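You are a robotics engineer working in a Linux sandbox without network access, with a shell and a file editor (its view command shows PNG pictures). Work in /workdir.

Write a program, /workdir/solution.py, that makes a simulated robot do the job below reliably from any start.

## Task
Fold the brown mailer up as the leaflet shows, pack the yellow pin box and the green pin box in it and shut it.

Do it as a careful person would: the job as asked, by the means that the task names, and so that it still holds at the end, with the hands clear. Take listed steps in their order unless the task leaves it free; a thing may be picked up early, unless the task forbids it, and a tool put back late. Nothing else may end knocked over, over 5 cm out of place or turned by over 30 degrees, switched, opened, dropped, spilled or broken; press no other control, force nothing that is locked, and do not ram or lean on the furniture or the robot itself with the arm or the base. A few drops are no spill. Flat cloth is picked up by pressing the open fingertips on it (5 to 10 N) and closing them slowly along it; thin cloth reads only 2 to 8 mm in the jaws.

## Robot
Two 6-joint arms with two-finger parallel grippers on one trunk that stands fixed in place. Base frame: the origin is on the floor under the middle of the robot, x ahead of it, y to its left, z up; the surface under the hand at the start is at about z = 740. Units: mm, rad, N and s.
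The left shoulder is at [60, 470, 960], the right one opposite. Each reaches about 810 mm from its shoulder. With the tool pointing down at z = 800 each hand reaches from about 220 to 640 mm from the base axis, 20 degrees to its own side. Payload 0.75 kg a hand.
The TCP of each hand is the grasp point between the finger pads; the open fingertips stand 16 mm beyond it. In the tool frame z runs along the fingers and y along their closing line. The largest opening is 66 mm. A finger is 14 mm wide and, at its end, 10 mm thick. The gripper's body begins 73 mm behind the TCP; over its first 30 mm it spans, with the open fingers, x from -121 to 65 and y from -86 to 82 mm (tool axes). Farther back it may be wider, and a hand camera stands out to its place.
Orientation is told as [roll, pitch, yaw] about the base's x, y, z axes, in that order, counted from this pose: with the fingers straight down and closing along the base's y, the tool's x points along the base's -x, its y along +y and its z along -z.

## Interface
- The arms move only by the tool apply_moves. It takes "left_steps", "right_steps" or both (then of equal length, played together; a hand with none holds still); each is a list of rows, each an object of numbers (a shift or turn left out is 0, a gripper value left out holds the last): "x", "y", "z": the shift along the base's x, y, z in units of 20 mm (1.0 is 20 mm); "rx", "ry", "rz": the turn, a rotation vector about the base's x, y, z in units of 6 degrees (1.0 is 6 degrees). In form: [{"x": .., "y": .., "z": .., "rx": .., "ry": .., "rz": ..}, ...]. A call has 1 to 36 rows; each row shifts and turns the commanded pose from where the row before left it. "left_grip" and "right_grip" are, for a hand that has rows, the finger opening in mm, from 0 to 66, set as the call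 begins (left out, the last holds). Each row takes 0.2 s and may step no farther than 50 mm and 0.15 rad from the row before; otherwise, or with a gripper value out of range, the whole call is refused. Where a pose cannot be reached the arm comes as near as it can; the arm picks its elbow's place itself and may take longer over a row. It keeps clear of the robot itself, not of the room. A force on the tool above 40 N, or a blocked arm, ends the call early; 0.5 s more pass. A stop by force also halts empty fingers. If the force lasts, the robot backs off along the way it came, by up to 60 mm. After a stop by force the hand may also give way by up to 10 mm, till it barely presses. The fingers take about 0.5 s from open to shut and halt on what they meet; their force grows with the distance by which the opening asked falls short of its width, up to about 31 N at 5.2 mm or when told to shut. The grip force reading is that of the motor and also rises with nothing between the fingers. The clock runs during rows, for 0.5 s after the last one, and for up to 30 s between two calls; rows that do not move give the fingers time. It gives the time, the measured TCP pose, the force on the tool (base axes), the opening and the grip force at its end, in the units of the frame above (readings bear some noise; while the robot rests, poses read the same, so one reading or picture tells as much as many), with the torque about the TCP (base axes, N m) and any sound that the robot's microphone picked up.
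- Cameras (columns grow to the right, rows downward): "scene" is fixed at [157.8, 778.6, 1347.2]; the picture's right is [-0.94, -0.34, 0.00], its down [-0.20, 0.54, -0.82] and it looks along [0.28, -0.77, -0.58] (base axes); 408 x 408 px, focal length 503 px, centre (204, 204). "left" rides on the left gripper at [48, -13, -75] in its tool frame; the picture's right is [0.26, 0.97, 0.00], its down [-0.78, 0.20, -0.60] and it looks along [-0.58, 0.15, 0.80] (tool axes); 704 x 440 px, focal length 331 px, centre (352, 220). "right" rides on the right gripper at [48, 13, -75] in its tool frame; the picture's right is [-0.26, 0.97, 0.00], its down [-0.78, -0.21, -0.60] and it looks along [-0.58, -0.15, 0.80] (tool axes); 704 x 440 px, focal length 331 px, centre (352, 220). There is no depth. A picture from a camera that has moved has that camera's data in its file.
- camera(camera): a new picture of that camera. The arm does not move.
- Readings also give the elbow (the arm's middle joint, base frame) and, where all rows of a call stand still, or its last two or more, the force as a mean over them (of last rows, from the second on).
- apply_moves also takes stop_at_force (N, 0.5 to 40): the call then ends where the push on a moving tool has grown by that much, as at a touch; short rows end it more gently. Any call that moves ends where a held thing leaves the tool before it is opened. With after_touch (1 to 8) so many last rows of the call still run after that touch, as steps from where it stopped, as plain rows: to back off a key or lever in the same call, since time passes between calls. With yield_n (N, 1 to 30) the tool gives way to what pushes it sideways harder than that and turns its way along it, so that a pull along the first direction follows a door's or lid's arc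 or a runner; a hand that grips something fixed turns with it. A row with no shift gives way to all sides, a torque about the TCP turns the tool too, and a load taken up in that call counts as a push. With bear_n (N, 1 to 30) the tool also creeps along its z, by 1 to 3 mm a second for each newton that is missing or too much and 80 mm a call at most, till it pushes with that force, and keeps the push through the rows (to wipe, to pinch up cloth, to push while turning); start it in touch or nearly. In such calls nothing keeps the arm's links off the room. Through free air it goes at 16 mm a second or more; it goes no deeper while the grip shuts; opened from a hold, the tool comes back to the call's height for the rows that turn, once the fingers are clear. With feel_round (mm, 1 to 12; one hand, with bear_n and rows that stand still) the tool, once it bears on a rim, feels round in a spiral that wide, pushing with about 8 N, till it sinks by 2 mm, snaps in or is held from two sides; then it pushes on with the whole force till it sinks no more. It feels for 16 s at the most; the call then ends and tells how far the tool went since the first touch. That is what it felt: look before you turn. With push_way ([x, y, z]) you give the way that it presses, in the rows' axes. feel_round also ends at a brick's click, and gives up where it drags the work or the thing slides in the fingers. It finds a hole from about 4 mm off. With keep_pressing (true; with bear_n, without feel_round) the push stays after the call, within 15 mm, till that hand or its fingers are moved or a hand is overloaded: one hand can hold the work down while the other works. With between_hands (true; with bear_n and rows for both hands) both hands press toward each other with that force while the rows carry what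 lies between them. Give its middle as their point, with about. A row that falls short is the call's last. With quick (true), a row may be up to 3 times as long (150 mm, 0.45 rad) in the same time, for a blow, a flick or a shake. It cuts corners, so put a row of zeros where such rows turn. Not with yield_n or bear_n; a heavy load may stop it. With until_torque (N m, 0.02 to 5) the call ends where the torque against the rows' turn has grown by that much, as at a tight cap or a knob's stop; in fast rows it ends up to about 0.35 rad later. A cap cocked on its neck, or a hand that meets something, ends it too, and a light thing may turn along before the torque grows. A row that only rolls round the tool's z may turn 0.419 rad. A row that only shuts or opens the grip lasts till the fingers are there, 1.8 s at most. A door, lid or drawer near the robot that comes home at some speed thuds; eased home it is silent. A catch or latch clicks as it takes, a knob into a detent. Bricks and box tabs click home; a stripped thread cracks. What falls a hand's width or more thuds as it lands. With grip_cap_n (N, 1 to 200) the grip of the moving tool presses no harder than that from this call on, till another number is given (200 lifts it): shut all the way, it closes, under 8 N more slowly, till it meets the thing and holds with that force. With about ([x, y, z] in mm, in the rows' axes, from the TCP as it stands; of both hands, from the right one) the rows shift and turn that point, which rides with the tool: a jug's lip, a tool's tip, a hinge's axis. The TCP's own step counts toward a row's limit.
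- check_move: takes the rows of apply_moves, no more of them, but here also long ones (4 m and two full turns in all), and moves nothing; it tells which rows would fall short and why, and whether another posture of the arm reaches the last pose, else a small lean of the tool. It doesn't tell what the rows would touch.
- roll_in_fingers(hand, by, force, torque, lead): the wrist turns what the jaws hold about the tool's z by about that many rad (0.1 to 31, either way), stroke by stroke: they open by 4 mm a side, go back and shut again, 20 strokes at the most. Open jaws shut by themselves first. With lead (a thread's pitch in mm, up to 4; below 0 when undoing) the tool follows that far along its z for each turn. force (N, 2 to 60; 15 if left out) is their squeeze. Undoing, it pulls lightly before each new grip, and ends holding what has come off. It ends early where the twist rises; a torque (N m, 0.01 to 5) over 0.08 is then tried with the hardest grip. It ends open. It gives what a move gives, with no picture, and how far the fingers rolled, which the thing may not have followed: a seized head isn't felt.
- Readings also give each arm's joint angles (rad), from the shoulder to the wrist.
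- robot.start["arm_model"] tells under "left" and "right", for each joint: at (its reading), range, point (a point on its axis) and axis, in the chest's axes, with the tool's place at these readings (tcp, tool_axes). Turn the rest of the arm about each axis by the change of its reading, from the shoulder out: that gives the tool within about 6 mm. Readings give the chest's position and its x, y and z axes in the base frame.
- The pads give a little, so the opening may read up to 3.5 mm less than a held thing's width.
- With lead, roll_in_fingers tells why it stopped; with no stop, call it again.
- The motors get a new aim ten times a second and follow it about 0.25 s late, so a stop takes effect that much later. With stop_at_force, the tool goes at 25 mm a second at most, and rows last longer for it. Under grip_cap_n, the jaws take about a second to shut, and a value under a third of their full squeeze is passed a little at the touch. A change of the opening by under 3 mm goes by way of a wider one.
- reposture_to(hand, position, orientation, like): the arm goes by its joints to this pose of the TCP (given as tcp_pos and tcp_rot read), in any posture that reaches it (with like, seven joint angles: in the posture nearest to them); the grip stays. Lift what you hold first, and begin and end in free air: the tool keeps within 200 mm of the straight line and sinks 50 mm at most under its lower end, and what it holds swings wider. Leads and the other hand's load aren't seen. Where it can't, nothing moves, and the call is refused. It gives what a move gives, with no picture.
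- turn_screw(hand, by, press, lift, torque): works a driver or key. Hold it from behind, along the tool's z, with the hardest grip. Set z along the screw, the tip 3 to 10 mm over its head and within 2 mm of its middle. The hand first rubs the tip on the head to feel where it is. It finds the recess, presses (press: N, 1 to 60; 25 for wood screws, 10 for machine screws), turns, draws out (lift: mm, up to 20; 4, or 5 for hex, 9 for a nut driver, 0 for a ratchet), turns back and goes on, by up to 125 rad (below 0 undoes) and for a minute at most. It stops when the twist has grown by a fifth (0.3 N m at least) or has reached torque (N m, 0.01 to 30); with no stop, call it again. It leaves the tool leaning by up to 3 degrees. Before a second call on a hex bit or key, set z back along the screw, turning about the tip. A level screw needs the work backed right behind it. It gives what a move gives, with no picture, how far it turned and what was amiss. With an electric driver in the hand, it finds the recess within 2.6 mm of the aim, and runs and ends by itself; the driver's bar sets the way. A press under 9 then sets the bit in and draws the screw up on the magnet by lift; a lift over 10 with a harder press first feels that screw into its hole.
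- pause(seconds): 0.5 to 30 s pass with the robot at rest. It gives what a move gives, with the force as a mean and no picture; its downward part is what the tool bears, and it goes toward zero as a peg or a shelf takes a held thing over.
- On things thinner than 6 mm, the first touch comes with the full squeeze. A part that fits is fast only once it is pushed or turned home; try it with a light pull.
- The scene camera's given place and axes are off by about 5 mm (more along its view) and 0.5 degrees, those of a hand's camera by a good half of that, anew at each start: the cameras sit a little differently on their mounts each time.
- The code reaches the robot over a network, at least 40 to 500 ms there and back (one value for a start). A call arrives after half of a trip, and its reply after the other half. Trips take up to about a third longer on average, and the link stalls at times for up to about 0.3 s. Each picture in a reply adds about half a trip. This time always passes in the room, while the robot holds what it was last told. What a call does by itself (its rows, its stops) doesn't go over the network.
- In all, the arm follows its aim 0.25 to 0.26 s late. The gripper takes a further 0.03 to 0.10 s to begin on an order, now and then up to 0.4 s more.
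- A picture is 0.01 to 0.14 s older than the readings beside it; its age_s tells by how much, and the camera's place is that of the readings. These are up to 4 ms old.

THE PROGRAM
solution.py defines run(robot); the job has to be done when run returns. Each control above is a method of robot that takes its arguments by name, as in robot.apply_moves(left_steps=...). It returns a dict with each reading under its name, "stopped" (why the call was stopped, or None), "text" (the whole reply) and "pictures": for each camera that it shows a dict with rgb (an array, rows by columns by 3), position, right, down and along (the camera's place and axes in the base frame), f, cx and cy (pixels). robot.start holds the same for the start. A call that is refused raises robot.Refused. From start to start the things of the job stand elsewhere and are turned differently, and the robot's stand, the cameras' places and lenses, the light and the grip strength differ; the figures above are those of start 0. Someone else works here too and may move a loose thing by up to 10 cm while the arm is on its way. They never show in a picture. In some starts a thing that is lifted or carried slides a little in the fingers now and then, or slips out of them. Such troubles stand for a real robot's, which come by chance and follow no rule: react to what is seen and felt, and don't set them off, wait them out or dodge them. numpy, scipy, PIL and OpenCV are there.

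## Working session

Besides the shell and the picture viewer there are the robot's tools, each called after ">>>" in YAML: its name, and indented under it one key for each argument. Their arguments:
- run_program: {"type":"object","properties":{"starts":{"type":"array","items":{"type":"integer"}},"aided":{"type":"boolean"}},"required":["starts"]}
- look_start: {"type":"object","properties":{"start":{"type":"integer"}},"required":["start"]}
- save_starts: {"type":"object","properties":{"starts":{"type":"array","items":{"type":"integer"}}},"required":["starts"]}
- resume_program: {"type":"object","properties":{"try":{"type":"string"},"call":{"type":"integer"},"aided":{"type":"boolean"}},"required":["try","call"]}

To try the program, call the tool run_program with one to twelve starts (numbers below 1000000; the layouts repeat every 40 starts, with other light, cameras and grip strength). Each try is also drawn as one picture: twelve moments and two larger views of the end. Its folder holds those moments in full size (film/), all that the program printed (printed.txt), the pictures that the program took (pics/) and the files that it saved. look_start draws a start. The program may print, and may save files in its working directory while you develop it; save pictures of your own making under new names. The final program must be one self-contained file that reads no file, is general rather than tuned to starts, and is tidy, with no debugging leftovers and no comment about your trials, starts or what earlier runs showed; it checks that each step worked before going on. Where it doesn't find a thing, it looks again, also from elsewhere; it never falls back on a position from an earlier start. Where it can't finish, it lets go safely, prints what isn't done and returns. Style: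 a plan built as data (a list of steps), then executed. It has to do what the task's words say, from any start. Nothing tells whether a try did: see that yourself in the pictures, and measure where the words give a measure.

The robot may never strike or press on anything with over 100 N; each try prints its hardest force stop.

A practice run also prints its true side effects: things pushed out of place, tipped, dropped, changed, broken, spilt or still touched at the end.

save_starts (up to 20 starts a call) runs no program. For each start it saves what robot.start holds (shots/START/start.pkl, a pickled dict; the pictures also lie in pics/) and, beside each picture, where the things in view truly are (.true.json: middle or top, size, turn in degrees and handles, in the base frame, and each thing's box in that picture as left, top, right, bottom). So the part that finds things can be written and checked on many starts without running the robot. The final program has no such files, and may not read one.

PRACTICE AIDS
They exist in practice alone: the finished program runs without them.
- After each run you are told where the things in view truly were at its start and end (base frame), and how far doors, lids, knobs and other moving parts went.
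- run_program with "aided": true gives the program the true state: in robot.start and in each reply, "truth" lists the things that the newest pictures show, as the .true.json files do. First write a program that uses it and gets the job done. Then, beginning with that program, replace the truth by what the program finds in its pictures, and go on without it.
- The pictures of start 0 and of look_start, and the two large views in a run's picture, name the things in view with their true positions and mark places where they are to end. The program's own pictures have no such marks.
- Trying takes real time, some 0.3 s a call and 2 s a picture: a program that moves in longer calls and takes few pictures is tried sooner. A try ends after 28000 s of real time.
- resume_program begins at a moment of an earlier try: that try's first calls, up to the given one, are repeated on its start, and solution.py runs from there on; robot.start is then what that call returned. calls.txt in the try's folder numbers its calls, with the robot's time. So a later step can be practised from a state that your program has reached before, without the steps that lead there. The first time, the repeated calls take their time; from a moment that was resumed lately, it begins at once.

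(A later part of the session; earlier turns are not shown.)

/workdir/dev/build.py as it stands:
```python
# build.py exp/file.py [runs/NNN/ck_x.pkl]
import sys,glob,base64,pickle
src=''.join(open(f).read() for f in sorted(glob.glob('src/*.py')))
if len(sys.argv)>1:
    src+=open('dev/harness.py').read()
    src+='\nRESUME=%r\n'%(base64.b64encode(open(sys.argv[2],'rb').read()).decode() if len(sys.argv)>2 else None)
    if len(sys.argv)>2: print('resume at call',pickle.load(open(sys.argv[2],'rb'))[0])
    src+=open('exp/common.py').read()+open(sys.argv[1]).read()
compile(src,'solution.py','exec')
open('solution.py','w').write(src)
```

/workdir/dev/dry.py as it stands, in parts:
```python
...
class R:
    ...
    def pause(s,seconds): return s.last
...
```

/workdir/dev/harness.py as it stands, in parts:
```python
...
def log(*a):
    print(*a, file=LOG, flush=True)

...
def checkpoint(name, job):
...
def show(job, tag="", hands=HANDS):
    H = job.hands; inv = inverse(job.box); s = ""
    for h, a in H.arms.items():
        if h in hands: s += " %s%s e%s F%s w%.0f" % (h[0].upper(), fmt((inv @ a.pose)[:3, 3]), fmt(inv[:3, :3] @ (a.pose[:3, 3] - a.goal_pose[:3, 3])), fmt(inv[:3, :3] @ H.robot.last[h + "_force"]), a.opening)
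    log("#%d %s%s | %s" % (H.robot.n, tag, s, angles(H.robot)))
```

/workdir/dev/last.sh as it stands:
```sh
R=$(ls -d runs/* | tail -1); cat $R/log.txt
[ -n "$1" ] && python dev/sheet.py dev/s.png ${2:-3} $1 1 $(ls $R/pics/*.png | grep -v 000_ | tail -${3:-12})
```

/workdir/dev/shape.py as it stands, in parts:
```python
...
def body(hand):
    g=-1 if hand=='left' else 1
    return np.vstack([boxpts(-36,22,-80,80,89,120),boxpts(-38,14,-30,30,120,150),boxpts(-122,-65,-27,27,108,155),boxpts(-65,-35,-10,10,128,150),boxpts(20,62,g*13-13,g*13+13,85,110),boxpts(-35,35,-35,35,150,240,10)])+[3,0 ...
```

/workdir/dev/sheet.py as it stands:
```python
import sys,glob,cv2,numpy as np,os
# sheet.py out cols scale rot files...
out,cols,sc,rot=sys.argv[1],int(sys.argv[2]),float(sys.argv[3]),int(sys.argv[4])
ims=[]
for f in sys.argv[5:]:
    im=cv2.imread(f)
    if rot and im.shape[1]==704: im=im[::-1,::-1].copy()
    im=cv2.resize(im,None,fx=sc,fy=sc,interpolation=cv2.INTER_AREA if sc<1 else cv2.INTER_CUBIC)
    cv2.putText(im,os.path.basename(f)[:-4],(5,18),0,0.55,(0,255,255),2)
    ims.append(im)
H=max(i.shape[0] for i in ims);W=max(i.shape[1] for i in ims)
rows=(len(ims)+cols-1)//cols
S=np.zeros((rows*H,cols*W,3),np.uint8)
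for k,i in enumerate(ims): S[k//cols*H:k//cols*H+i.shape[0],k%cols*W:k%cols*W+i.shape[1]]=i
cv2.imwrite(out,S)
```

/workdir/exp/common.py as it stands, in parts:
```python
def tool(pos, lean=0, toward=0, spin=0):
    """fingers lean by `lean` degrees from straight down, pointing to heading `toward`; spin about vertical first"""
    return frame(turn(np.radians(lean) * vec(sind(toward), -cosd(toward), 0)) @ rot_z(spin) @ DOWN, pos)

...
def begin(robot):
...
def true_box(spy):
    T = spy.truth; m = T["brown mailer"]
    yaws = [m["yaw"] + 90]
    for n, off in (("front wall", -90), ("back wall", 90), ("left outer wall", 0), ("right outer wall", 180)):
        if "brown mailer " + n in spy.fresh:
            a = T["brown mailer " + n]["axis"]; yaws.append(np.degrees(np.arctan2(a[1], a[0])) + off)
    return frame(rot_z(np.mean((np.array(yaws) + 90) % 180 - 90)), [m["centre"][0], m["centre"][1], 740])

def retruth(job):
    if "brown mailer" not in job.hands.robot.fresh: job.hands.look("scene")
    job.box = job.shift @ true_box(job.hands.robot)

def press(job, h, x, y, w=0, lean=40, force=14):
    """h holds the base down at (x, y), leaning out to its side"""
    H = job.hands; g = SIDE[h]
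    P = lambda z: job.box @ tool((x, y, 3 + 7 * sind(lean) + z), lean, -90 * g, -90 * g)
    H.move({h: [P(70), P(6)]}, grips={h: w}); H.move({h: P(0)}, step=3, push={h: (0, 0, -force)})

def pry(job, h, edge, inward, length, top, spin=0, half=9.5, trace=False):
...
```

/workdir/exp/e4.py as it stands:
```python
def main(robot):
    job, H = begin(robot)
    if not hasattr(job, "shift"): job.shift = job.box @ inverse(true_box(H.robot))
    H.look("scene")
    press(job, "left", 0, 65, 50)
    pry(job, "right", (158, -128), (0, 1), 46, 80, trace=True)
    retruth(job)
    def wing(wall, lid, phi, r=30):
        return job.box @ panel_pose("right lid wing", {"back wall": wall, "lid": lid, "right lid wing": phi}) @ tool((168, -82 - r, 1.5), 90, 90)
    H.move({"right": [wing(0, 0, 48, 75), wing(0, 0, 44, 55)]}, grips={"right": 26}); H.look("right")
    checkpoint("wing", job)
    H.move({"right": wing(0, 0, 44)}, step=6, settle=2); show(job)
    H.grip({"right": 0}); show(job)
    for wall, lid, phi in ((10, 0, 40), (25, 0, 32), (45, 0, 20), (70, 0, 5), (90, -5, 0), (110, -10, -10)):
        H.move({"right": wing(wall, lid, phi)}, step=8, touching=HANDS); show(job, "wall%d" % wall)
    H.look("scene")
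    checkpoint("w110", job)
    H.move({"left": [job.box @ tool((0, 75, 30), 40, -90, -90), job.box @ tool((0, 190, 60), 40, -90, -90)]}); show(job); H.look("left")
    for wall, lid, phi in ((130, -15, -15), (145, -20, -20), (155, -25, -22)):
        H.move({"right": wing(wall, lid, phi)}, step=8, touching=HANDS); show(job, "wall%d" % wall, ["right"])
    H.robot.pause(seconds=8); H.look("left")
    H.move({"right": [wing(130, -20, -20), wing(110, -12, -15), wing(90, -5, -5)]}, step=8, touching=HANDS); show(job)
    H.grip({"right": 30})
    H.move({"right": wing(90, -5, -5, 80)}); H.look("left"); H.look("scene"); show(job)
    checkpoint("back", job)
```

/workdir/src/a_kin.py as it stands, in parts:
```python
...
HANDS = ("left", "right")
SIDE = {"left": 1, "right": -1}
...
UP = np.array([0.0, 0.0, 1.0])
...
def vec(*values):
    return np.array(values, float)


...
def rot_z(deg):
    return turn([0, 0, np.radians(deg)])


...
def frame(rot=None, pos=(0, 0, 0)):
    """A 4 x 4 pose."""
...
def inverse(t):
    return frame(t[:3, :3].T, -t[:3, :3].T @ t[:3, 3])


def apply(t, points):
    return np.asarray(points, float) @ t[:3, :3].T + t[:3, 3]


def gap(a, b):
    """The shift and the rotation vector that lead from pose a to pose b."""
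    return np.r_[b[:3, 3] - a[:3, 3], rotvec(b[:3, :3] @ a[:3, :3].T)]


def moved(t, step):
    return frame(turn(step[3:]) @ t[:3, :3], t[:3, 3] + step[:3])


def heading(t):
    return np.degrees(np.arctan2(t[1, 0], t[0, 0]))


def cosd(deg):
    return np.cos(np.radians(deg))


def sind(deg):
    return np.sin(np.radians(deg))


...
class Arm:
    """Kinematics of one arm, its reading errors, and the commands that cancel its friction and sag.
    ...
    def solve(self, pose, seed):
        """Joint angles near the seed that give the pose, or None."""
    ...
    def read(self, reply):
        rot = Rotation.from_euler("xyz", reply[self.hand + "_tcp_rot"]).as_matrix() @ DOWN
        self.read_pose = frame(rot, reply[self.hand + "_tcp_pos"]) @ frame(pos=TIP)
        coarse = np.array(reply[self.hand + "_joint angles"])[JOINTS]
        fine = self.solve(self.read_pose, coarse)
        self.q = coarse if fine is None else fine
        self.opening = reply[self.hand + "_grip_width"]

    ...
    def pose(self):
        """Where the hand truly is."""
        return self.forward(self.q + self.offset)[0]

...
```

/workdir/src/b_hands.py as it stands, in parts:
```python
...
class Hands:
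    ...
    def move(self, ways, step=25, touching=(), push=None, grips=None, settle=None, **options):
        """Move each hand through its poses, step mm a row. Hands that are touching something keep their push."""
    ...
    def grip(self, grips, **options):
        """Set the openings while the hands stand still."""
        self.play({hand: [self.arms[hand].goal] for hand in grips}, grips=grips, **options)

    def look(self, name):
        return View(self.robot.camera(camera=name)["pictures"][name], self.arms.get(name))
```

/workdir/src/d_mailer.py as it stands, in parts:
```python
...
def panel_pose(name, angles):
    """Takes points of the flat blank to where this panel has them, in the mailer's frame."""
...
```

```bash
cd /workdir; cat > dev/pre.py <<'E'
import sys,pickle,glob
sys.path.insert(0,'dev');import shape
exec(''.join(open(f).read() for f in sorted(glob.glob('src/*.py'))));exec(open('exp/common.py').read().split('class Job')[0])
np.set_printoptions(precision=2,suppress=True,linewidth=200)
st=pickle.load(open('shots/38/start.pkl','rb'));A={h:Arm(st,h) for h in HANDS}
E
cat > dev/reach.py <<'E'
exec(open('dev/pre.py').read())
a=A['right'];B=frame(pos=(345,10,740))
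def wing(wall, lid, phi, r=30):
    return B @ panel_pose("right lid wing", {"back wall": wall, "lid": lid, "right lid wing": phi}) @ tool((168, -82 - r, 1.5), 90, 90)
q=a.q
for k in ((0,0,44),(10, 0, 40), (25, 0, 32), (45, 0, 20), (70, 0, 5), (90, -5, 0), (110, -10, -10),(130, -15, -15), (145, -20, -20), (155, -25, -22)):
    T=wing(*k);q=a.solve(T,q);print(k,T[:3,3],q,apply(T,shape.body('right'))[:,2].min()-740)
E
python dev/reach.py
```

```text
(0, 0, 44) [513.   -93.58 762.34] [ 0.46  0.9   1.36  1.09  0.82 -0.3 ] 25.922503687069593
(10, 0, 40) [507.88 -94.98 780.72] [ 0.46  0.8   1.53  1.34  0.71 -0.67] 31.732909861704684
(25, 0, 32) [495.37 -97.44 805.14] [ 0.46  0.73  1.74  1.79  0.75 -1.31] 35.35401825270378
(45, 0, 20) [ 471.62 -100.19  831.13] [ 0.44  0.74  1.88  2.07  1.02 -1.91] 41.5809105199362
(70, 0, 5) [ 433.89 -101.89  851.87] [ 0.41  0.79  1.89  2.01  1.33 -2.38] 53.29239820786222
(90, -5, 0) [ 401.88 -102.    857.77] [ 0.42  0.78  1.95  1.96  1.4  -2.67] 53.01255749629718
(110, -10, -10) [ 372.17 -101.54  854.66] [ 0.42  0.78  1.92  1.79  1.44 -2.88] 48.736548786097046
(130, -15, -15) [ 342.24 -100.98  842.68] [ 0.45  0.74  1.98  1.72  1.38 -3.15] 42.34426321401804
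(145, -20, -20) [ 324.63 -100.19  829.36] [ 0.48  0.72  2.    1.66  1.31 -3.3 ] 38.579078030261144
(155, -25, -22) [315.78 -99.82 819.15] [ 0.49  0.72  2.02  1.65  1.27 -3.39] 33.50824057354839
```

```bash
cd /workdir; cat > dev/reach.py <<'E'
exec(open('dev/pre.py').read())
a=A['right']
for bx,by,hd in ((345,10,0),(320,-20,0),(320,-20,-20),(320,-20,20),(320,40,0),(320,-80,0)):
  B=frame(rot_z(hd),(bx,by,740))
  def wing(wall, lid, phi, r=30):
    return B @ panel_pose("right lid wing", {"back wall": wall, "lid": lid, "right lid wing": phi}) @ tool((168, -82 - r, 1.5), 90, 90)
  q=a.q;s=''
  for k in ((0,0,44),(25, 0, 32), (70, 0, 5), (110, -10, -10),(155, -25, -22),(155,-40,-22),(155,-40,-30),(155,-50,-22)):
    T=wing(*k);q=a.solve(T,q)
    if k[0]>150: s+=' %.2f'%q[5]
  print(bx,by,hd,s,q)
E
python dev/reach.py
```

```text
345 10 0  -3.39 -3.10 -2.96 -2.92 [ 0.44  0.84  1.84  1.59  1.45 -2.92]
320 -20 0  -3.49 -3.20 -3.06 -3.02 [ 0.4   0.79  1.98  1.56  1.47 -3.02]
320 -20 -20  -3.76 -3.50 -3.35 -3.33 [ 0.54  0.71  2.36  2.08  1.44 -3.33]
320 -20 20  -3.22 -2.92 -2.83 -2.73 [ 0.4   0.97  1.47  1.26  1.7  -2.73]
320 40 0  -3.41 -3.12 -2.97 -2.94 [ 0.54  0.83  1.87  1.68  1.41 -2.94]
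320 -80 0  -3.55 -3.26 -3.13 -3.08 [ 0.24  0.77  2.06  1.41  1.52 -3.08]
```

```bash
cd /workdir; python - <<'E'
s=open('exp/e4.py').read()
s=s[:s.index('    for wall, lid, phi in ((10')]+'''    for wall, lid, phi in ((10, 0, 40), (25, 0, 32), (45, 0, 20), (70, 0, 0), (90, -5, -15), (112, -10, -22)):
        H.move({"right": wing(wall, lid, phi)}, step=8, touching=HANDS); show(job, "wall%d" % wall)
    H.robot.pause(seconds=5); H.look("scene"); H.look("left"); show(job)
    H.move({"right": [wing(90, -5, -15), wing(68, 0, -5)]}, step=8, touching=HANDS); show(job)
    H.grip({"right": 36})
    H.move({"right": wing(68, 0, -5, 80)}); H.look("scene"); show(job)
    retruth(job)
    checkpoint("back1", job)
    def behind(a, off, y=-68):
        lean, toward = np.interp(a, (64, 110, 155), (58, 55, 45)), np.interp(a, (64, 110, 155), (125, 115, 90))
        return job.box @ tool(apply(panel_pose("back wall", {"back wall": a}), (51.5 + 42, y, -off)), lean, toward, toward)
    H.move({"right": [behind(60, 30, -180), behind(60, 25)]}, grips={"right": 0}); show(job)
    for a in (70, 90, 110):
        H.move({"right": behind(a, 9)}, step=8, touching=HANDS); show(job, "a%d" % a)
    H.move({"left": [job.box @ tool((0, 75, 30), 40, -90, -90), job.box @ tool((0, 190, 60), 40, -90, -90)]}); show(job); H.look("left")
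    for a in (125, 140, 156):
        H.move({"right": behind(a, 8)}, step=8, touching=HANDS); show(job, "a%d" % a, ["right"])
    H.robot.pause(seconds=7); H.look("left"); show(job, "", [])
    H.move({"right": [behind(a, 9) for a in (130, 110, 90)] + [behind(80, 25), behind(80, 30, -180)]}, step=10, touching=HANDS); H.look("left"); show(job)
    checkpoint("back", job)
'''
open('exp/e4.py','w').write(s)
E
python dev/build.py exp/e4.py runs/019_start38/ck_cal.pkl; python dev/dry.py 38
```

```text
resume at call 12
dry ok, time 59
```

>>> resume_program:
  try: "runs/019_start38"
  call: 12
  aided: true

```text
start 38: the program ran to its end; ended at 70 s after 35 calls; force stops 0; side effects: pin mailer is still touched; picture: runs/022_start38/film.png
truly, at the start (base frame, mm): brown mailer middle [343.0, 13.0, 741.0], turned -92.0 degrees; yellow pin box middle [388.0, 283.0, 748.0], turned -130.0 degrees; brown mailer inside top [347.0, 12.0, 743.0], turned -92.0 degrees; green pin box middle [416.0, -288.0, 748.0], turned 139.0 degrees; brown mailer left outer wall middle [347.0, 133.0, 741.0], turned to -0.0 degrees (shut 90.0, open 0.0); brown mailer left wall top middle [348.0, 164.0, 741.0], turned to -0.0 degrees (shut 90.0, open 0.0); brown mailer left front ear middle [269.0, 127.0, 741.0], turned to -0.0 degrees (shut 90.0, open 0.0); brown mailer left inner wall middle [349.0, 194.0, 741.0], turned to -0.0 degrees (shut 90.0, open 0.0); brown mailer left back ear middle [424.0, 123.0, 741.0], turned to 0.0 degrees (shut 90.0, open 0.0); brown mailer front wall middle [265.0, 15.0, 741.0], turned to 0.0 degrees (shut 90.0, open 0.0); brown mailer back wall middle [423.0, 10.0, 741.0], turned to -0.0 degrees (shut 90.0, open 0.0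); brown mailer left lid wing middle [503.0, 110.0, 741.0], turned to 0.0 degrees (shut 90.0, open 0.0); brown mailer right wall top middle [339.0, -139.0, 741.0], turned to -0.0 degrees (shut 90.0, open 0.0); brown mailer right outer wall middle [340.0, -108.0, 741.0], turned to -0.0 degrees (shut 90.0, open 0.0); brown mailer right inner wall middle [338.0, -169.0, 741.0], turned to -0.0 degrees (shut 90.0, open 0.0); brown mailer right back ear middle [418.0, -102.0, 741.0], turned to 0.0 degrees (shut 90.0, open 0.0)
truly, at the end (base frame, mm): brown mailer middle [353.0, 10.0, 741.0], turned -87.0 degrees; yellow pin box middle [388.0, 283.0, 748.0], turned -130.0 degrees; brown mailer inside top [357.0, 10.0, 743.0], turned -87.0 degrees; green pin box middle [416.0, -288.0, 748.0], turned 139.0 degrees; brown mailer left outer wall middle [346.0, 131.0, 742.0], turned to 0.1 degrees (shut 90.0, open 0.0); brown mailer left wall top middle [345.0, 162.0, 742.0], turned to -0.0 degrees (shut 90.0, open 0.0); brown mailer left back ear middle [424.0, 126.0, 742.0], turned to 0.1 degrees (shut 90.0, open 0.0); brown mailer left front ear middle [269.0, 118.0, 742.0], turned to 0.0 degrees (shut 90.0, open 0.0); brown mailer left inner wall middle [343.0, 191.0, 742.0], turned to -0.0 degrees (shut 90.0, open 0.0); brown mailer back wall middle [432.0, 14.0, 741.0], turned to 0.0 degrees (shut 90.0, open 0.0); brown mailer front wall middle [274.0, 6.0, 742.0], turned to 0.1 degrees (shut 90.0, open 0.0); brown mailer right back ear middle [436.0, -98.0, 742.0], turned to 0.2 degrees (shut 90.0, open 0.0); brown mailer right inner wall middle [363.0, -172.0, 742.0], turned to -0.0 degrees (shut 90.0, open 0.0); brown mailer right lid wing middle [515.0, -81.0,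 751.0], turned to 29.9 degrees (shut 90.0, open 0.0); brown mailer right wall top middle [361.0, -142.0, 742.0], turned to -0.0 degrees (shut 90.0, open 0.0); brown mailer right outer wall middle [359.0, -111.0, 742.0], turned to 0.2 degrees (shut 90.0, open 0.0)
truly, parts that move: brown mailer left outer wall turns from 90 (shut) to 0 (open) degrees: -0 at the start, -0 to 0.1 on the way, 0.1 at the end; brown mailer left wall top turns from 90 (shut) to 0 (open) degrees: -0 at the start, -0 to -0 on the way, -0 at the end; brown mailer left front ear turns from 90 (shut) to 0 (open) degrees: -0 at the start, -0 to -0 on the way, 0 at the end; brown mailer left inner wall turns from 90 (shut) to 0 (open) degrees: -0 at the start, -0 to -0 on the way, -0 at the end; brown mailer left back ear turns from 90 (shut) to 0 (open) degrees: 0 at the start, 0 to 0.1 on the way, 0.1 at the end; brown mailer front wall turns from 90 (shut) to 0 (open) degrees: 0 at the start, 0 to 0.1 on the way, 0.1 at the end; brown mailer back wall turns from 90 (shut) to 0 (open) degrees: -0 at the start, -0 to 4 on the way, 0 at the end; brown mailer left lid wing turns from 90 (shut) to 0 (open) degrees: 0 at the start, 0 to 0.1 on the way, 0.1 at the end
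TROUBLE the right hand cannot reach a place that it needs H.move({"right": [behind(60, 30, -180), behind(60, 25)]}, grips={"right": 0}); s
```

```bash
cd /workdir; sh dev/last.sh 0.5 4 8
```

```text
#18 edge d-0.2 floor -0.8 R(161,-138,-1) e(3,-6,1) F(-22,-26,8) w0 | M=(345,11,741)/-91/0
#19 pry R(161,-138,4) e(3,-4,-5) F(23,19,-9) w0 | rw=4 M=(345,11,741)/-91/0
#20 pry R(162,-136,10) e(4,-5,-4) F(-4,-8,-8) w0 | B=2 rw=8 M=(346,11,741)/-91/0
#21 pry R(163,-135,17) e(5,-6,-3) F(-3,-8,-7) w0 | B=3 rw=13 M=(347,11,741)/-90/0
#22 pry R(164,-132,23) e(6,-8,-3) F(-17,-23,0) w0 | B=4 L=1 rw=20 M=(348,10,741)/-90/0
#23 pry R(165,-124,33) e(7,-5,1) F(-20,-25,3) w0 | B=2 L=1 rw=38 M=(348,10,741)/-90/0
#24 pry R(165,-118,37) e(7,-5,1) F(-20,-27,3) w0 | L=1 rw=49 M=(348,10,741)/-90/0
#25 pry R(165,-111,41) e(7,-4,2) F(-20,-26,2) w0 | rw=59 M=(349,10,741)/-90/0
#26 pry R(157,-97,42) e(-1,2,1) F(-20,-20,2) w0 | rw=30 M=(349,10,741)/-90/0
#27 pried R(156,-152,61) e(-2,1,-5) F(22,21,-4) w0 | rw=30 M=(349,10,741)/-90/0
== checkpoint wing call 29 time 38.2
#33  L(0,67,8) e(3,-1,0) F(-5,5,17) w50 R(174,-110,22) e(6,-7,-0) F(-14,-14,8) w27 | rw=10 M=(351,10,741)/-88/0
#34  L(0,67,8) e(3,-1,0) F(-4,3,16) w50 R(177,-112,23) e(9,-9,0) F(-9,-14,7) w0 | rw=24 M=(353,10,741)/-87/0
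#35 wall10 L(0,67,8) e(3,-1,0) F(-4,4,16) w50 R(159,-100,40) e(-4,5,-0) F(16,9,-11) w0 | rw=30 M=(353,10,741)/-87/0
#36 wall25 L(0,67,8) e(3,-1,0) F(-4,4,16) w50 R(150,-105,64) e(-1,3,-1) F(14,9,-11) w0 | rw=30 M=(353,10,741)/-87/0
#37 wall45 L(0,67,8) e(3,-1,0) F(-3,4,16) w50 R(126,-108,92) e(-1,2,1) F(4,3,5) w0 | rw=30 M=(353,10,741)/-87/0
#38 wall70 L(0,67,8) e(3,-1,0) F(-4,4,16) w50 R(89,-110,111) e(-2,2,0) F(-11,-4,7) w0 | rw=30 M=(353,10,741)/-87/0
#39 wall90 L(0,67,8) e(3,-1,0) F(-3,3,15) w50 R(62,-107,117) e(-3,4,0) F(-13,-5,8) w0 | rw=30 M=(353,10,741)/-87/0
#40 wall112 L(0,67,8) e(3,-1,0) F(-3,4,15) w50 R(26,-107,117) e(-4,3,2) F(12,6,-11) w0 | ?rw=30 M=(353,10,741)/-87/0
#43  L(0,67,8) e(3,-1,0) F(-3,3,15) w50 R(26,-107,117) e(-4,3,2) F(10,4,-9) w0 | ?rw=30 M=(353,10,741)/-87/0
#44  L(0,67,8) e(4,-1,0) F(-4,4,15) w50 R(95,-110,109) e(-2,2,1) F(3,1,4) w0 | rw=30 M=(353,10,741)/-87/0
#47  L(0,67,8) e(4,-1,0) F(-3,4,15) w50 R(101,-159,109) e(-1,3,2) F(12,5,-13) w36 | rw=30 M=(353,10,741)/-87/0
== checkpoint back1 call 47 time 69.8
TROUBLE the right hand cannot reach a place that it needs
```

View /workdir/dev/s.png

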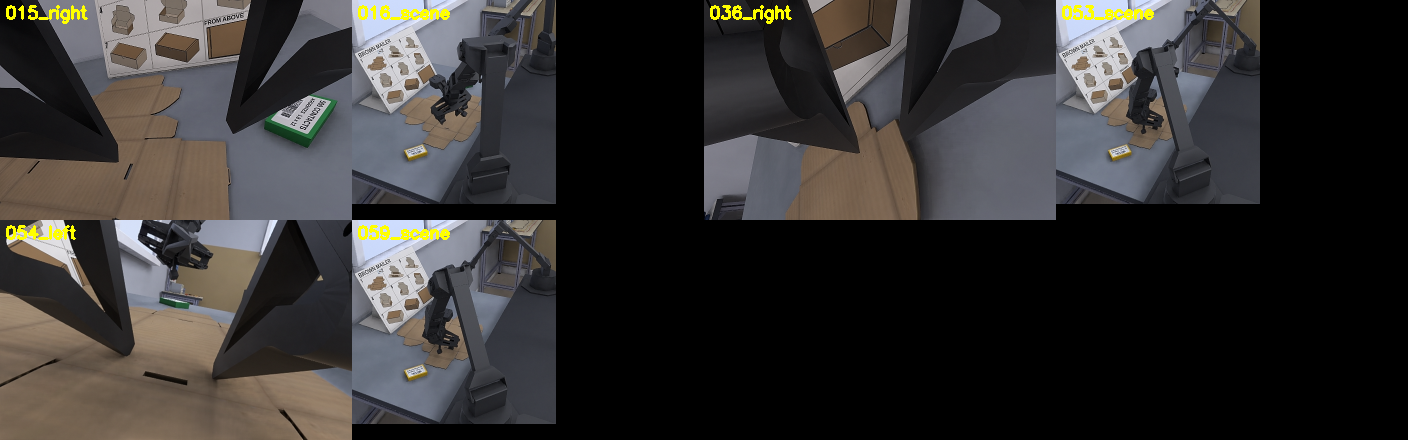

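```bash
cd /workdir; python - <<'E'
s=open('dev/harness.py').read()
s+='''
SERVO = []
_learn = Arm.learn
def learn(self, before):
    SERVO.append((self.hand, before, self.q.copy(), self.goal.copy(), self.aim.copy(), self.slip.copy(), self.servo.copy(), self.opening))
    pickle.dump(({h: a for h, a in [(self.hand, None)]}, SERVO), open("servo.pkl", "wb"))
    _learn(self, before)
Arm.learn = learn
'''
open('dev/harness.py','w').write(s)
s=open('exp/common.py').read()
s=s[:s.index('def pry')]+'''def pry(job, h, edge, inward, length, top=48, spin=0, half=9.5, bite=2):
    H = job.hands; inward = vec(*inward, 0); edge = vec(*edge, 0)
    toward = np.degrees(np.arctan2(-inward[1], -inward[0]))
    P = lambda d, z: job.box @ tool(edge + inward * (d - half) + UP * z, 3, toward, spin)
    where = lambda: (apply(inverse(job.box), H.arms[h].pose[:3, 3]) - edge) @ inward + half
    H.move({h: [P(-8, 40), P(-7, 4)]}, grips={h: 0})
    H.move({h: P(-6, 0)}, step=2, push={h: (0, 0, -2)})
    floor = (inverse(job.box) @ H.arms[h].pose)[2, 3]
    H.move({h: P(4.5, floor - .5)}, step=3, push={h: (0, 0, -1)})
    d = where(); show(job, "edge d%.1f floor %.1f" % (d, floor), [h])
    r = length - bite
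    way = [P(d + length - r * cosd(a), floor + r * sind(a) + 2) for a in np.linspace(0, top, 7)[1:]]
    H.move({h: way}, step=4, touching=[h]); show(job, "pry", [h])
    H.move({h: [frame(pos=(0, 0, 12)) @ way[-1], P(-15, length + 15)]}, step=10); show(job, "pried", [h])

def slide(job, target, x=0, y=115):
    H = job.hands
    both = lambda B, z: {h: B @ tool((x, SIDE[h] * y, 5 + z), 25, -90 * SIDE[h], -90 * SIDE[h]) for h in HANDS}
    P = {h: (0, 0, -6) for h in HANDS}
    H.move({h: [both(job.box, 60)[h], both(job.box, 6)[h]] for h in HANDS}, grips={h: 0 for h in HANDS})
    H.move(both(job.box, 0), step=3, push=P)
    g = gap(job.box, target); n = int(np.linalg.norm(g[3:]) / .15) + 1
    H.move({h: [both(moved(job.box, g * k / n), 0)[h] for k in range(1, n + 1)] for h in HANDS}, step=10, push=P)
    H.move(both(target, 50), step=10)
    retruth(job); log("slid", gap(target, job.box)[:2], heading(job.box) - heading(target))

def place(job, x, y, hd=0):
    return frame(rot_z(hd), (x, y, job.box[2, 3]))

def fold_back(job):
    H = job.hands
    press(job, "left", 0, 65, 50)
    pry(job, "right", (166, -128), (0, 1), 46)
    retruth(job)
    def wing(wall, lid, phi, r=30, up=0):
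        return job.box @ panel_pose("right lid wing", {"back wall": wall, "lid": lid, "right lid wing": phi}) @ tool((168, -82 - r, 1.5 + up), 90, 90)
    low = lambda y, z: job.box @ tool((168, y, z), 45, 90) @ frame(pos=(0, 22, 0))
    H.move({"right": [low(-150, 40), low(-140, 10)]}, grips={"right": 44}); H.look("right")
    H.move({"right": low(-113, 9)}, step=6); show(job)
    H.move({"right": wing(0, 0, 44, 28, 3)}, step=8, grips={"right": 0}, touching=HANDS); show(job)
    for wall, lid, phi in ((10, 0, 40), (25, 0, 32), (45, 0, 20), (70, 0, 0), (90, -5, -15), (112, -10, -22)):
        H.move({"right": wing(wall, lid, phi)}, step=8, touching=HANDS); show(job, "wall%d" % wall)
    H.robot.pause(seconds=5); H.look("scene"); H.look("left"); show(job)
    H.move({"right": [wing(90, -5, -15), wing(68, 0, -5)]}, step=8, touching=HANDS); show(job)
    H.grip({"right": 36})
    H.move({"right": wing(68, 0, -5, 80)}); H.look("scene"); show(job)
    retruth(job)

def fold_back2(job):
    H = job.hands
    def behind(a, off, y=-68):
        lean, toward = np.interp(a, (64, 110, 155), (55, 55, 45)), np.interp(a, (64, 110, 155), (120, 115, 90))
        return job.box @ tool(apply(panel_pose("back wall", {"back wall": a}), (51.5 + 42, y, -off)), lean, toward, toward)
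    H.move({"right": [behind(64, 30, -150), behind(64, 25)]}, grips={"right": 0}); show(job)
    for a in (70, 90, 110):
        H.move({"right": behind(a, 9)}, step=8, touching=HANDS); show(job, "a%d" % a)
    H.move({"left": [job.box @ tool((0, 75, 30), 40, -90, -90), job.box @ tool((0, 190, 60), 40, -90, -90)]}); show(job); H.look("left")
    for a in (125, 140, 156):
        H.move({"right": behind(a, 8)}, step=8, touching=HANDS); show(job, "a%d" % a, ["right"])
    H.robot.pause(seconds=7); H.look("left"); show(job, "", [])
    H.move({"right": [behind(a, 9) for a in (130, 110, 90)] + [behind(80, 25), behind(80, 30, -150)]}, step=10, touching=HANDS); H.look("left"); show(job)

'''
s=s.replace("    job.box = job.shift @ true_box(job.hands.robot)","    if not DRY: job.box = job.shift @ true_box(job.hands.robot)").replace("    retruth(job); log(\"slid\"","    job.box = target; retruth(job); log(\"slid\"")
s="DRY = 'dry' in __import__('os').getcwd()\n"+s
open('exp/common.py','w').write(s)
E
cat > exp/e4.py <<'E'
def main(robot):
    job, H = begin(robot)
    if not hasattr(job, "shift"): job.shift = job.box @ inverse(true_box(H.robot))
    slide(job, place(job, 315, -20)); checkpoint("slid", job)
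    fold_back(job); checkpoint("back1", job)
    fold_back2(job); checkpoint("back", job)
E
python dev/build.py exp/e4.py runs/019_start38/ck_cal.pkl; python dev/dry.py 38
```

```text
resume at call 12
dry ok, time 59
```

>>> resume_program:
  try: "runs/019_start38"
  call: 12
  aided: true

```text
start 38: the program ran to its end; ended at 91 s after 41 calls; force stops 0; side effects: none; picture: runs/023_start38/film.png
truly, at the start (base frame, mm): brown mailer middle [343.0, 13.0, 741.0], turned -92.0 degrees; yellow pin box middle [388.0, 283.0, 748.0], turned -130.0 degrees; brown mailer inside top [347.0, 12.0, 743.0], turned -92.0 degrees; green pin box middle [416.0, -288.0, 748.0], turned 139.0 degrees; brown mailer left outer wall middle [347.0, 133.0, 741.0], turned to -0.0 degrees (shut 90.0, open 0.0); brown mailer left wall top middle [348.0, 164.0, 741.0], turned to -0.0 degrees (shut 90.0, open 0.0); brown mailer left front ear middle [269.0, 127.0, 741.0], turned to -0.0 degrees (shut 90.0, open 0.0); brown mailer left inner wall middle [349.0, 194.0, 741.0], turned to -0.0 degrees (shut 90.0, open 0.0); brown mailer left back ear middle [424.0, 123.0, 741.0], turned to 0.0 degrees (shut 90.0, open 0.0); brown mailer front wall middle [265.0, 15.0, 741.0], turned to 0.0 degrees (shut 90.0, open 0.0); brown mailer back wall middle [423.0, 10.0, 741.0], turned to -0.0 degrees (shut 90.0, open 0.0); brown mailer left lid wing middle [503.0, 110.0, 741.0], turned to 0.0 degrees (shut 90.0, open 0.0); brown mailer right wall top middle [339.0, -139.0, 741.0], turned to -0.0 degrees (shut 90.0, open 0.0); brown mailer right outer wall middle [340.0, -108.0, 741.0], turned to -0.0 degrees (shut 90.0, open 0.0); brown mailer right inner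 wall middle [338.0, -169.0, 741.0], turned to -0.0 degrees (shut 90.0, open 0.0); brown mailer right back ear middle [418.0, -102.0, 741.0], turned to 0.0 degrees (shut 90.0, open 0.0)
truly, at the end (base frame, mm): brown mailer middle [319.0, -16.0, 742.0], turned -88.0 degrees; yellow pin box middle [388.0, 283.0, 748.0], turned -130.0 degrees; brown mailer inside top [323.0, -16.0, 743.0], turned -88.0 degrees; green pin box middle [416.0, -288.0, 748.0], turned 139.0 degrees; brown mailer right back ear middle [399.0, -126.0, 742.0], turned to 0.2 degrees (shut 90.0, open 0.0); brown mailer left inner wall middle [314.0, 166.0, 742.0], turned to -0.0 degrees (shut 90.0, open 0.0); brown mailer left wall top middle [315.0, 136.0, 742.0], turned to 0.2 degrees (shut 90.0, open 0.0); brown mailer right lid wing middle [479.0, -114.0, 742.0], turned to -0.2 degrees (shut 90.0, open 0.0); brown mailer left outer wall middle [315.0, 105.0, 742.0], turned to 0.0 degrees (shut 90.0, open 0.0); brown mailer right wall top middle [323.0, -168.0, 742.0], turned to 0.1 degrees (shut 90.0, open 0.0); brown mailer right inner wall middle [324.0, -198.0, 742.0], turned to -0.0 degrees (shut 90.0, open 0.0); brown mailer right outer wall middle [322.0, -137.0, 742.0], turned to 0.1 degrees (shut 90.0, open 0.0); brown mailer left front ear middle [238.0, 94.0, 742.0], turned to 0.0 degrees (shut 90.0, open 0.0); brown mailer left back ear middle [393.0, 98.0, 742.0], turned to 0.1 degrees (shut 90.0, open 0.0); brown mailer back wall middle [398.0, -14.0, 742.0], turned to 0.0 degrees (shut 90.0, open 0.0); brown mailer lid middle [475.0, -12.0, 742.0], turned to 0.2 degrees (shut 90.0, open 0.0)
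truly, parts that move: brown mailer left outer wall turns from 90 (shut) to 0 (open) degrees: -0 at the start, -0 to -0 on the way, 0 at the end; brown mailer left wall top turns from 90 (shut) to 0 (open) degrees: -0 at the start, -0 to 0.2 on the way, 0.2 at the end; brown mailer left front ear turns from 90 (shut) to 0 (open) degrees: -0 at the start, -0 to -0 on the way, 0 at the end; brown mailer left inner wall turns from 90 (shut) to 0 (open) degrees: -0 at the start, -0 to -0 on the way, -0 at the end; brown mailer left back ear turns from 90 (shut) to 0 (open) degrees: 0 at the start, 0 to 0.1 on the way, 0.1 at the end; brown mailer front wall turns from 90 (shut) to 0 (open) degrees: 0 at the start, 0 to 0.1 on the way, 0.1 at the end; brown mailer back wall turns from 90 (shut) to 0 (open) degrees: -0 at the start, -0 to -0 on the way, 0 at the end; brown mailer left lid wing turns from 90 (shut) to 0 (open) degrees: 0 at the start, 0 to 0 on the way, 0 at the end
```

```bash
cd /workdir; sh dev/last.sh 0.5 4 8
```

```text
slid [7.2 3.8] 0.03720088273600074
== checkpoint slid call 16 time 21.2
#21 edge d-1.3 floor -0.8 R(168,-139,-1) e(2,-6,0) F(-20,-20,6) w0 | M=(318,-18,741)/-89/0
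#22 pry R(166,-123,31) e(0,-1,-3) F(-15,-14,-0) w0 | M=(319,-18,741)/-88/0
#23 pried R(167,-149,57) e(1,3,-4) F(18,16,-6) w0 | M=(319,-18,741)/-88/0
#26  L(1,66,8) e(2,-1,0) F(-5,6,17) w49 R(168,-99,26) e(0,-2,1) F(-15,-9,6) w44 | M=(319,-18,741)/-88/0
#27  L(1,66,8) e(2,-1,0) F(-4,5,16) w49 R(168,-101,23) e(0,-1,-0) F(3,2,5) w0 | M=(319,-18,741)/-88/0
#28 wall10 L(1,65,8) e(2,-2,0) F(-6,6,17) w49 R(162,-105,39) e(-1,0,-1) F(15,8,-12) w0 | M=(319,-18,741)/-88/0
#29 wall25 L(1,65,8) e(2,-2,0) F(-5,5,16) w49 R(150,-108,65) e(0,0,-0) F(13,8,-10) w0 | M=(319,-18,741)/-88/0
#30 wall45 L(1,65,8) e(2,-2,0) F(-5,6,16) w49 R(125,-111,92) e(-1,-1,1) F(5,2,5) w0 | M=(320,-18,741)/-88/0
#31 wall70 L(1,65,8) e(2,-2,0) F(-5,5,16) w49 R(91,-111,111) e(0,1,-0) F(-11,-3,9) w0 | M=(320,-18,741)/-88/0
#32 wall90 L(1,65,8) e(2,-2,0) F(-4,5,16) w49 R(65,-112,117) e(0,-1,-0) F(-12,-5,10) w0 | M=(320,-18,741)/-88/0
#33 wall112 L(1,65,8) e(2,-2,0) F(-4,4,15) w49 R(29,-112,116) e(0,-2,1) F(12,5,-10) w0 | M=(320,-18,741)/-88/0
#36  L(1,65,8) e(2,-2,0) F(-4,3,16) w49 R(29,-112,116) e(0,-2,1) F(10,3,-10) w0 | M=(320,-19,741)/-88/0
#37  L(2,65,8) e(3,-2,0) F(-3,3,16) w49 R(97,-113,108) e(-1,-1,-0) F(5,1,3) w0 | M=(320,-19,741)/-88/0
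#40  L(2,65,8) e(3,-2,0) F(-3,4,16) w49 R(101,-162,106) e(0,0,-1) F(12,4,-14) w36 | M=(320,-19,741)/-88/0
== checkpoint back1 call 40 time 64.1
#41  L(1,66,8) e(3,-2,0) F(-3,1,15) w49 R(92,-70,29) e(-2,-2,1) F(-15,-9,7) w0 | M=(320,-19,741)/-89/0
#42 a70 L(1,66,8) e(3,-2,0) F(-3,3,16) w49 R(75,-69,37) e(0,-1,-1) F(18,9,-10) w0 | M=(320,-19,741)/-89/0
#43 a90 L(1,66,8) e(3,-2,0) F(-2,3,16) w49 R(62,-69,41) e(0,-1,-2) F(15,7,-10) w0 | M=(320,-19,741)/-89/0
#44 a110 L(1,66,8) e(3,-2,0) F(-3,2,16) w49 R(48,-69,42) e(1,-1,-2) F(15,8,-10) w0 | M=(320,-19,741)/-89/0
#45  L(-1,188,59) e(-1,-2,-1) F(9,-7,-9) w49 R(47,-69,43) e(0,-1,-2) F(14,7,-9) w0 | M=(319,-16,742)/-88/0
#47 a125 R(34,-69,39) e(-1,-1,-2) F(13,7,-11) w0 | M=(319,-16,742)/-88/0
#48 a140 R(25,-70,33) e(0,-2,-2) F(11,7,-11) w0 | M=(319,-16,742)/-88/0
#49 a156 R(17,-69,25) e(0,-1,-2) F(11,8,-12) w0 | M=(319,-16,742)/-88/0
#51  | M=(319,-16,742)/-88/0
#53  L(-3,190,61) e(-3,0,1) F(5,-2,-5) w49 R(89,-151,36) e(-1,-1,-1) F(16,7,-11) w0 | M=(319,-16,742)/-88/0
== checkpoint back call 53 time 90.3
```

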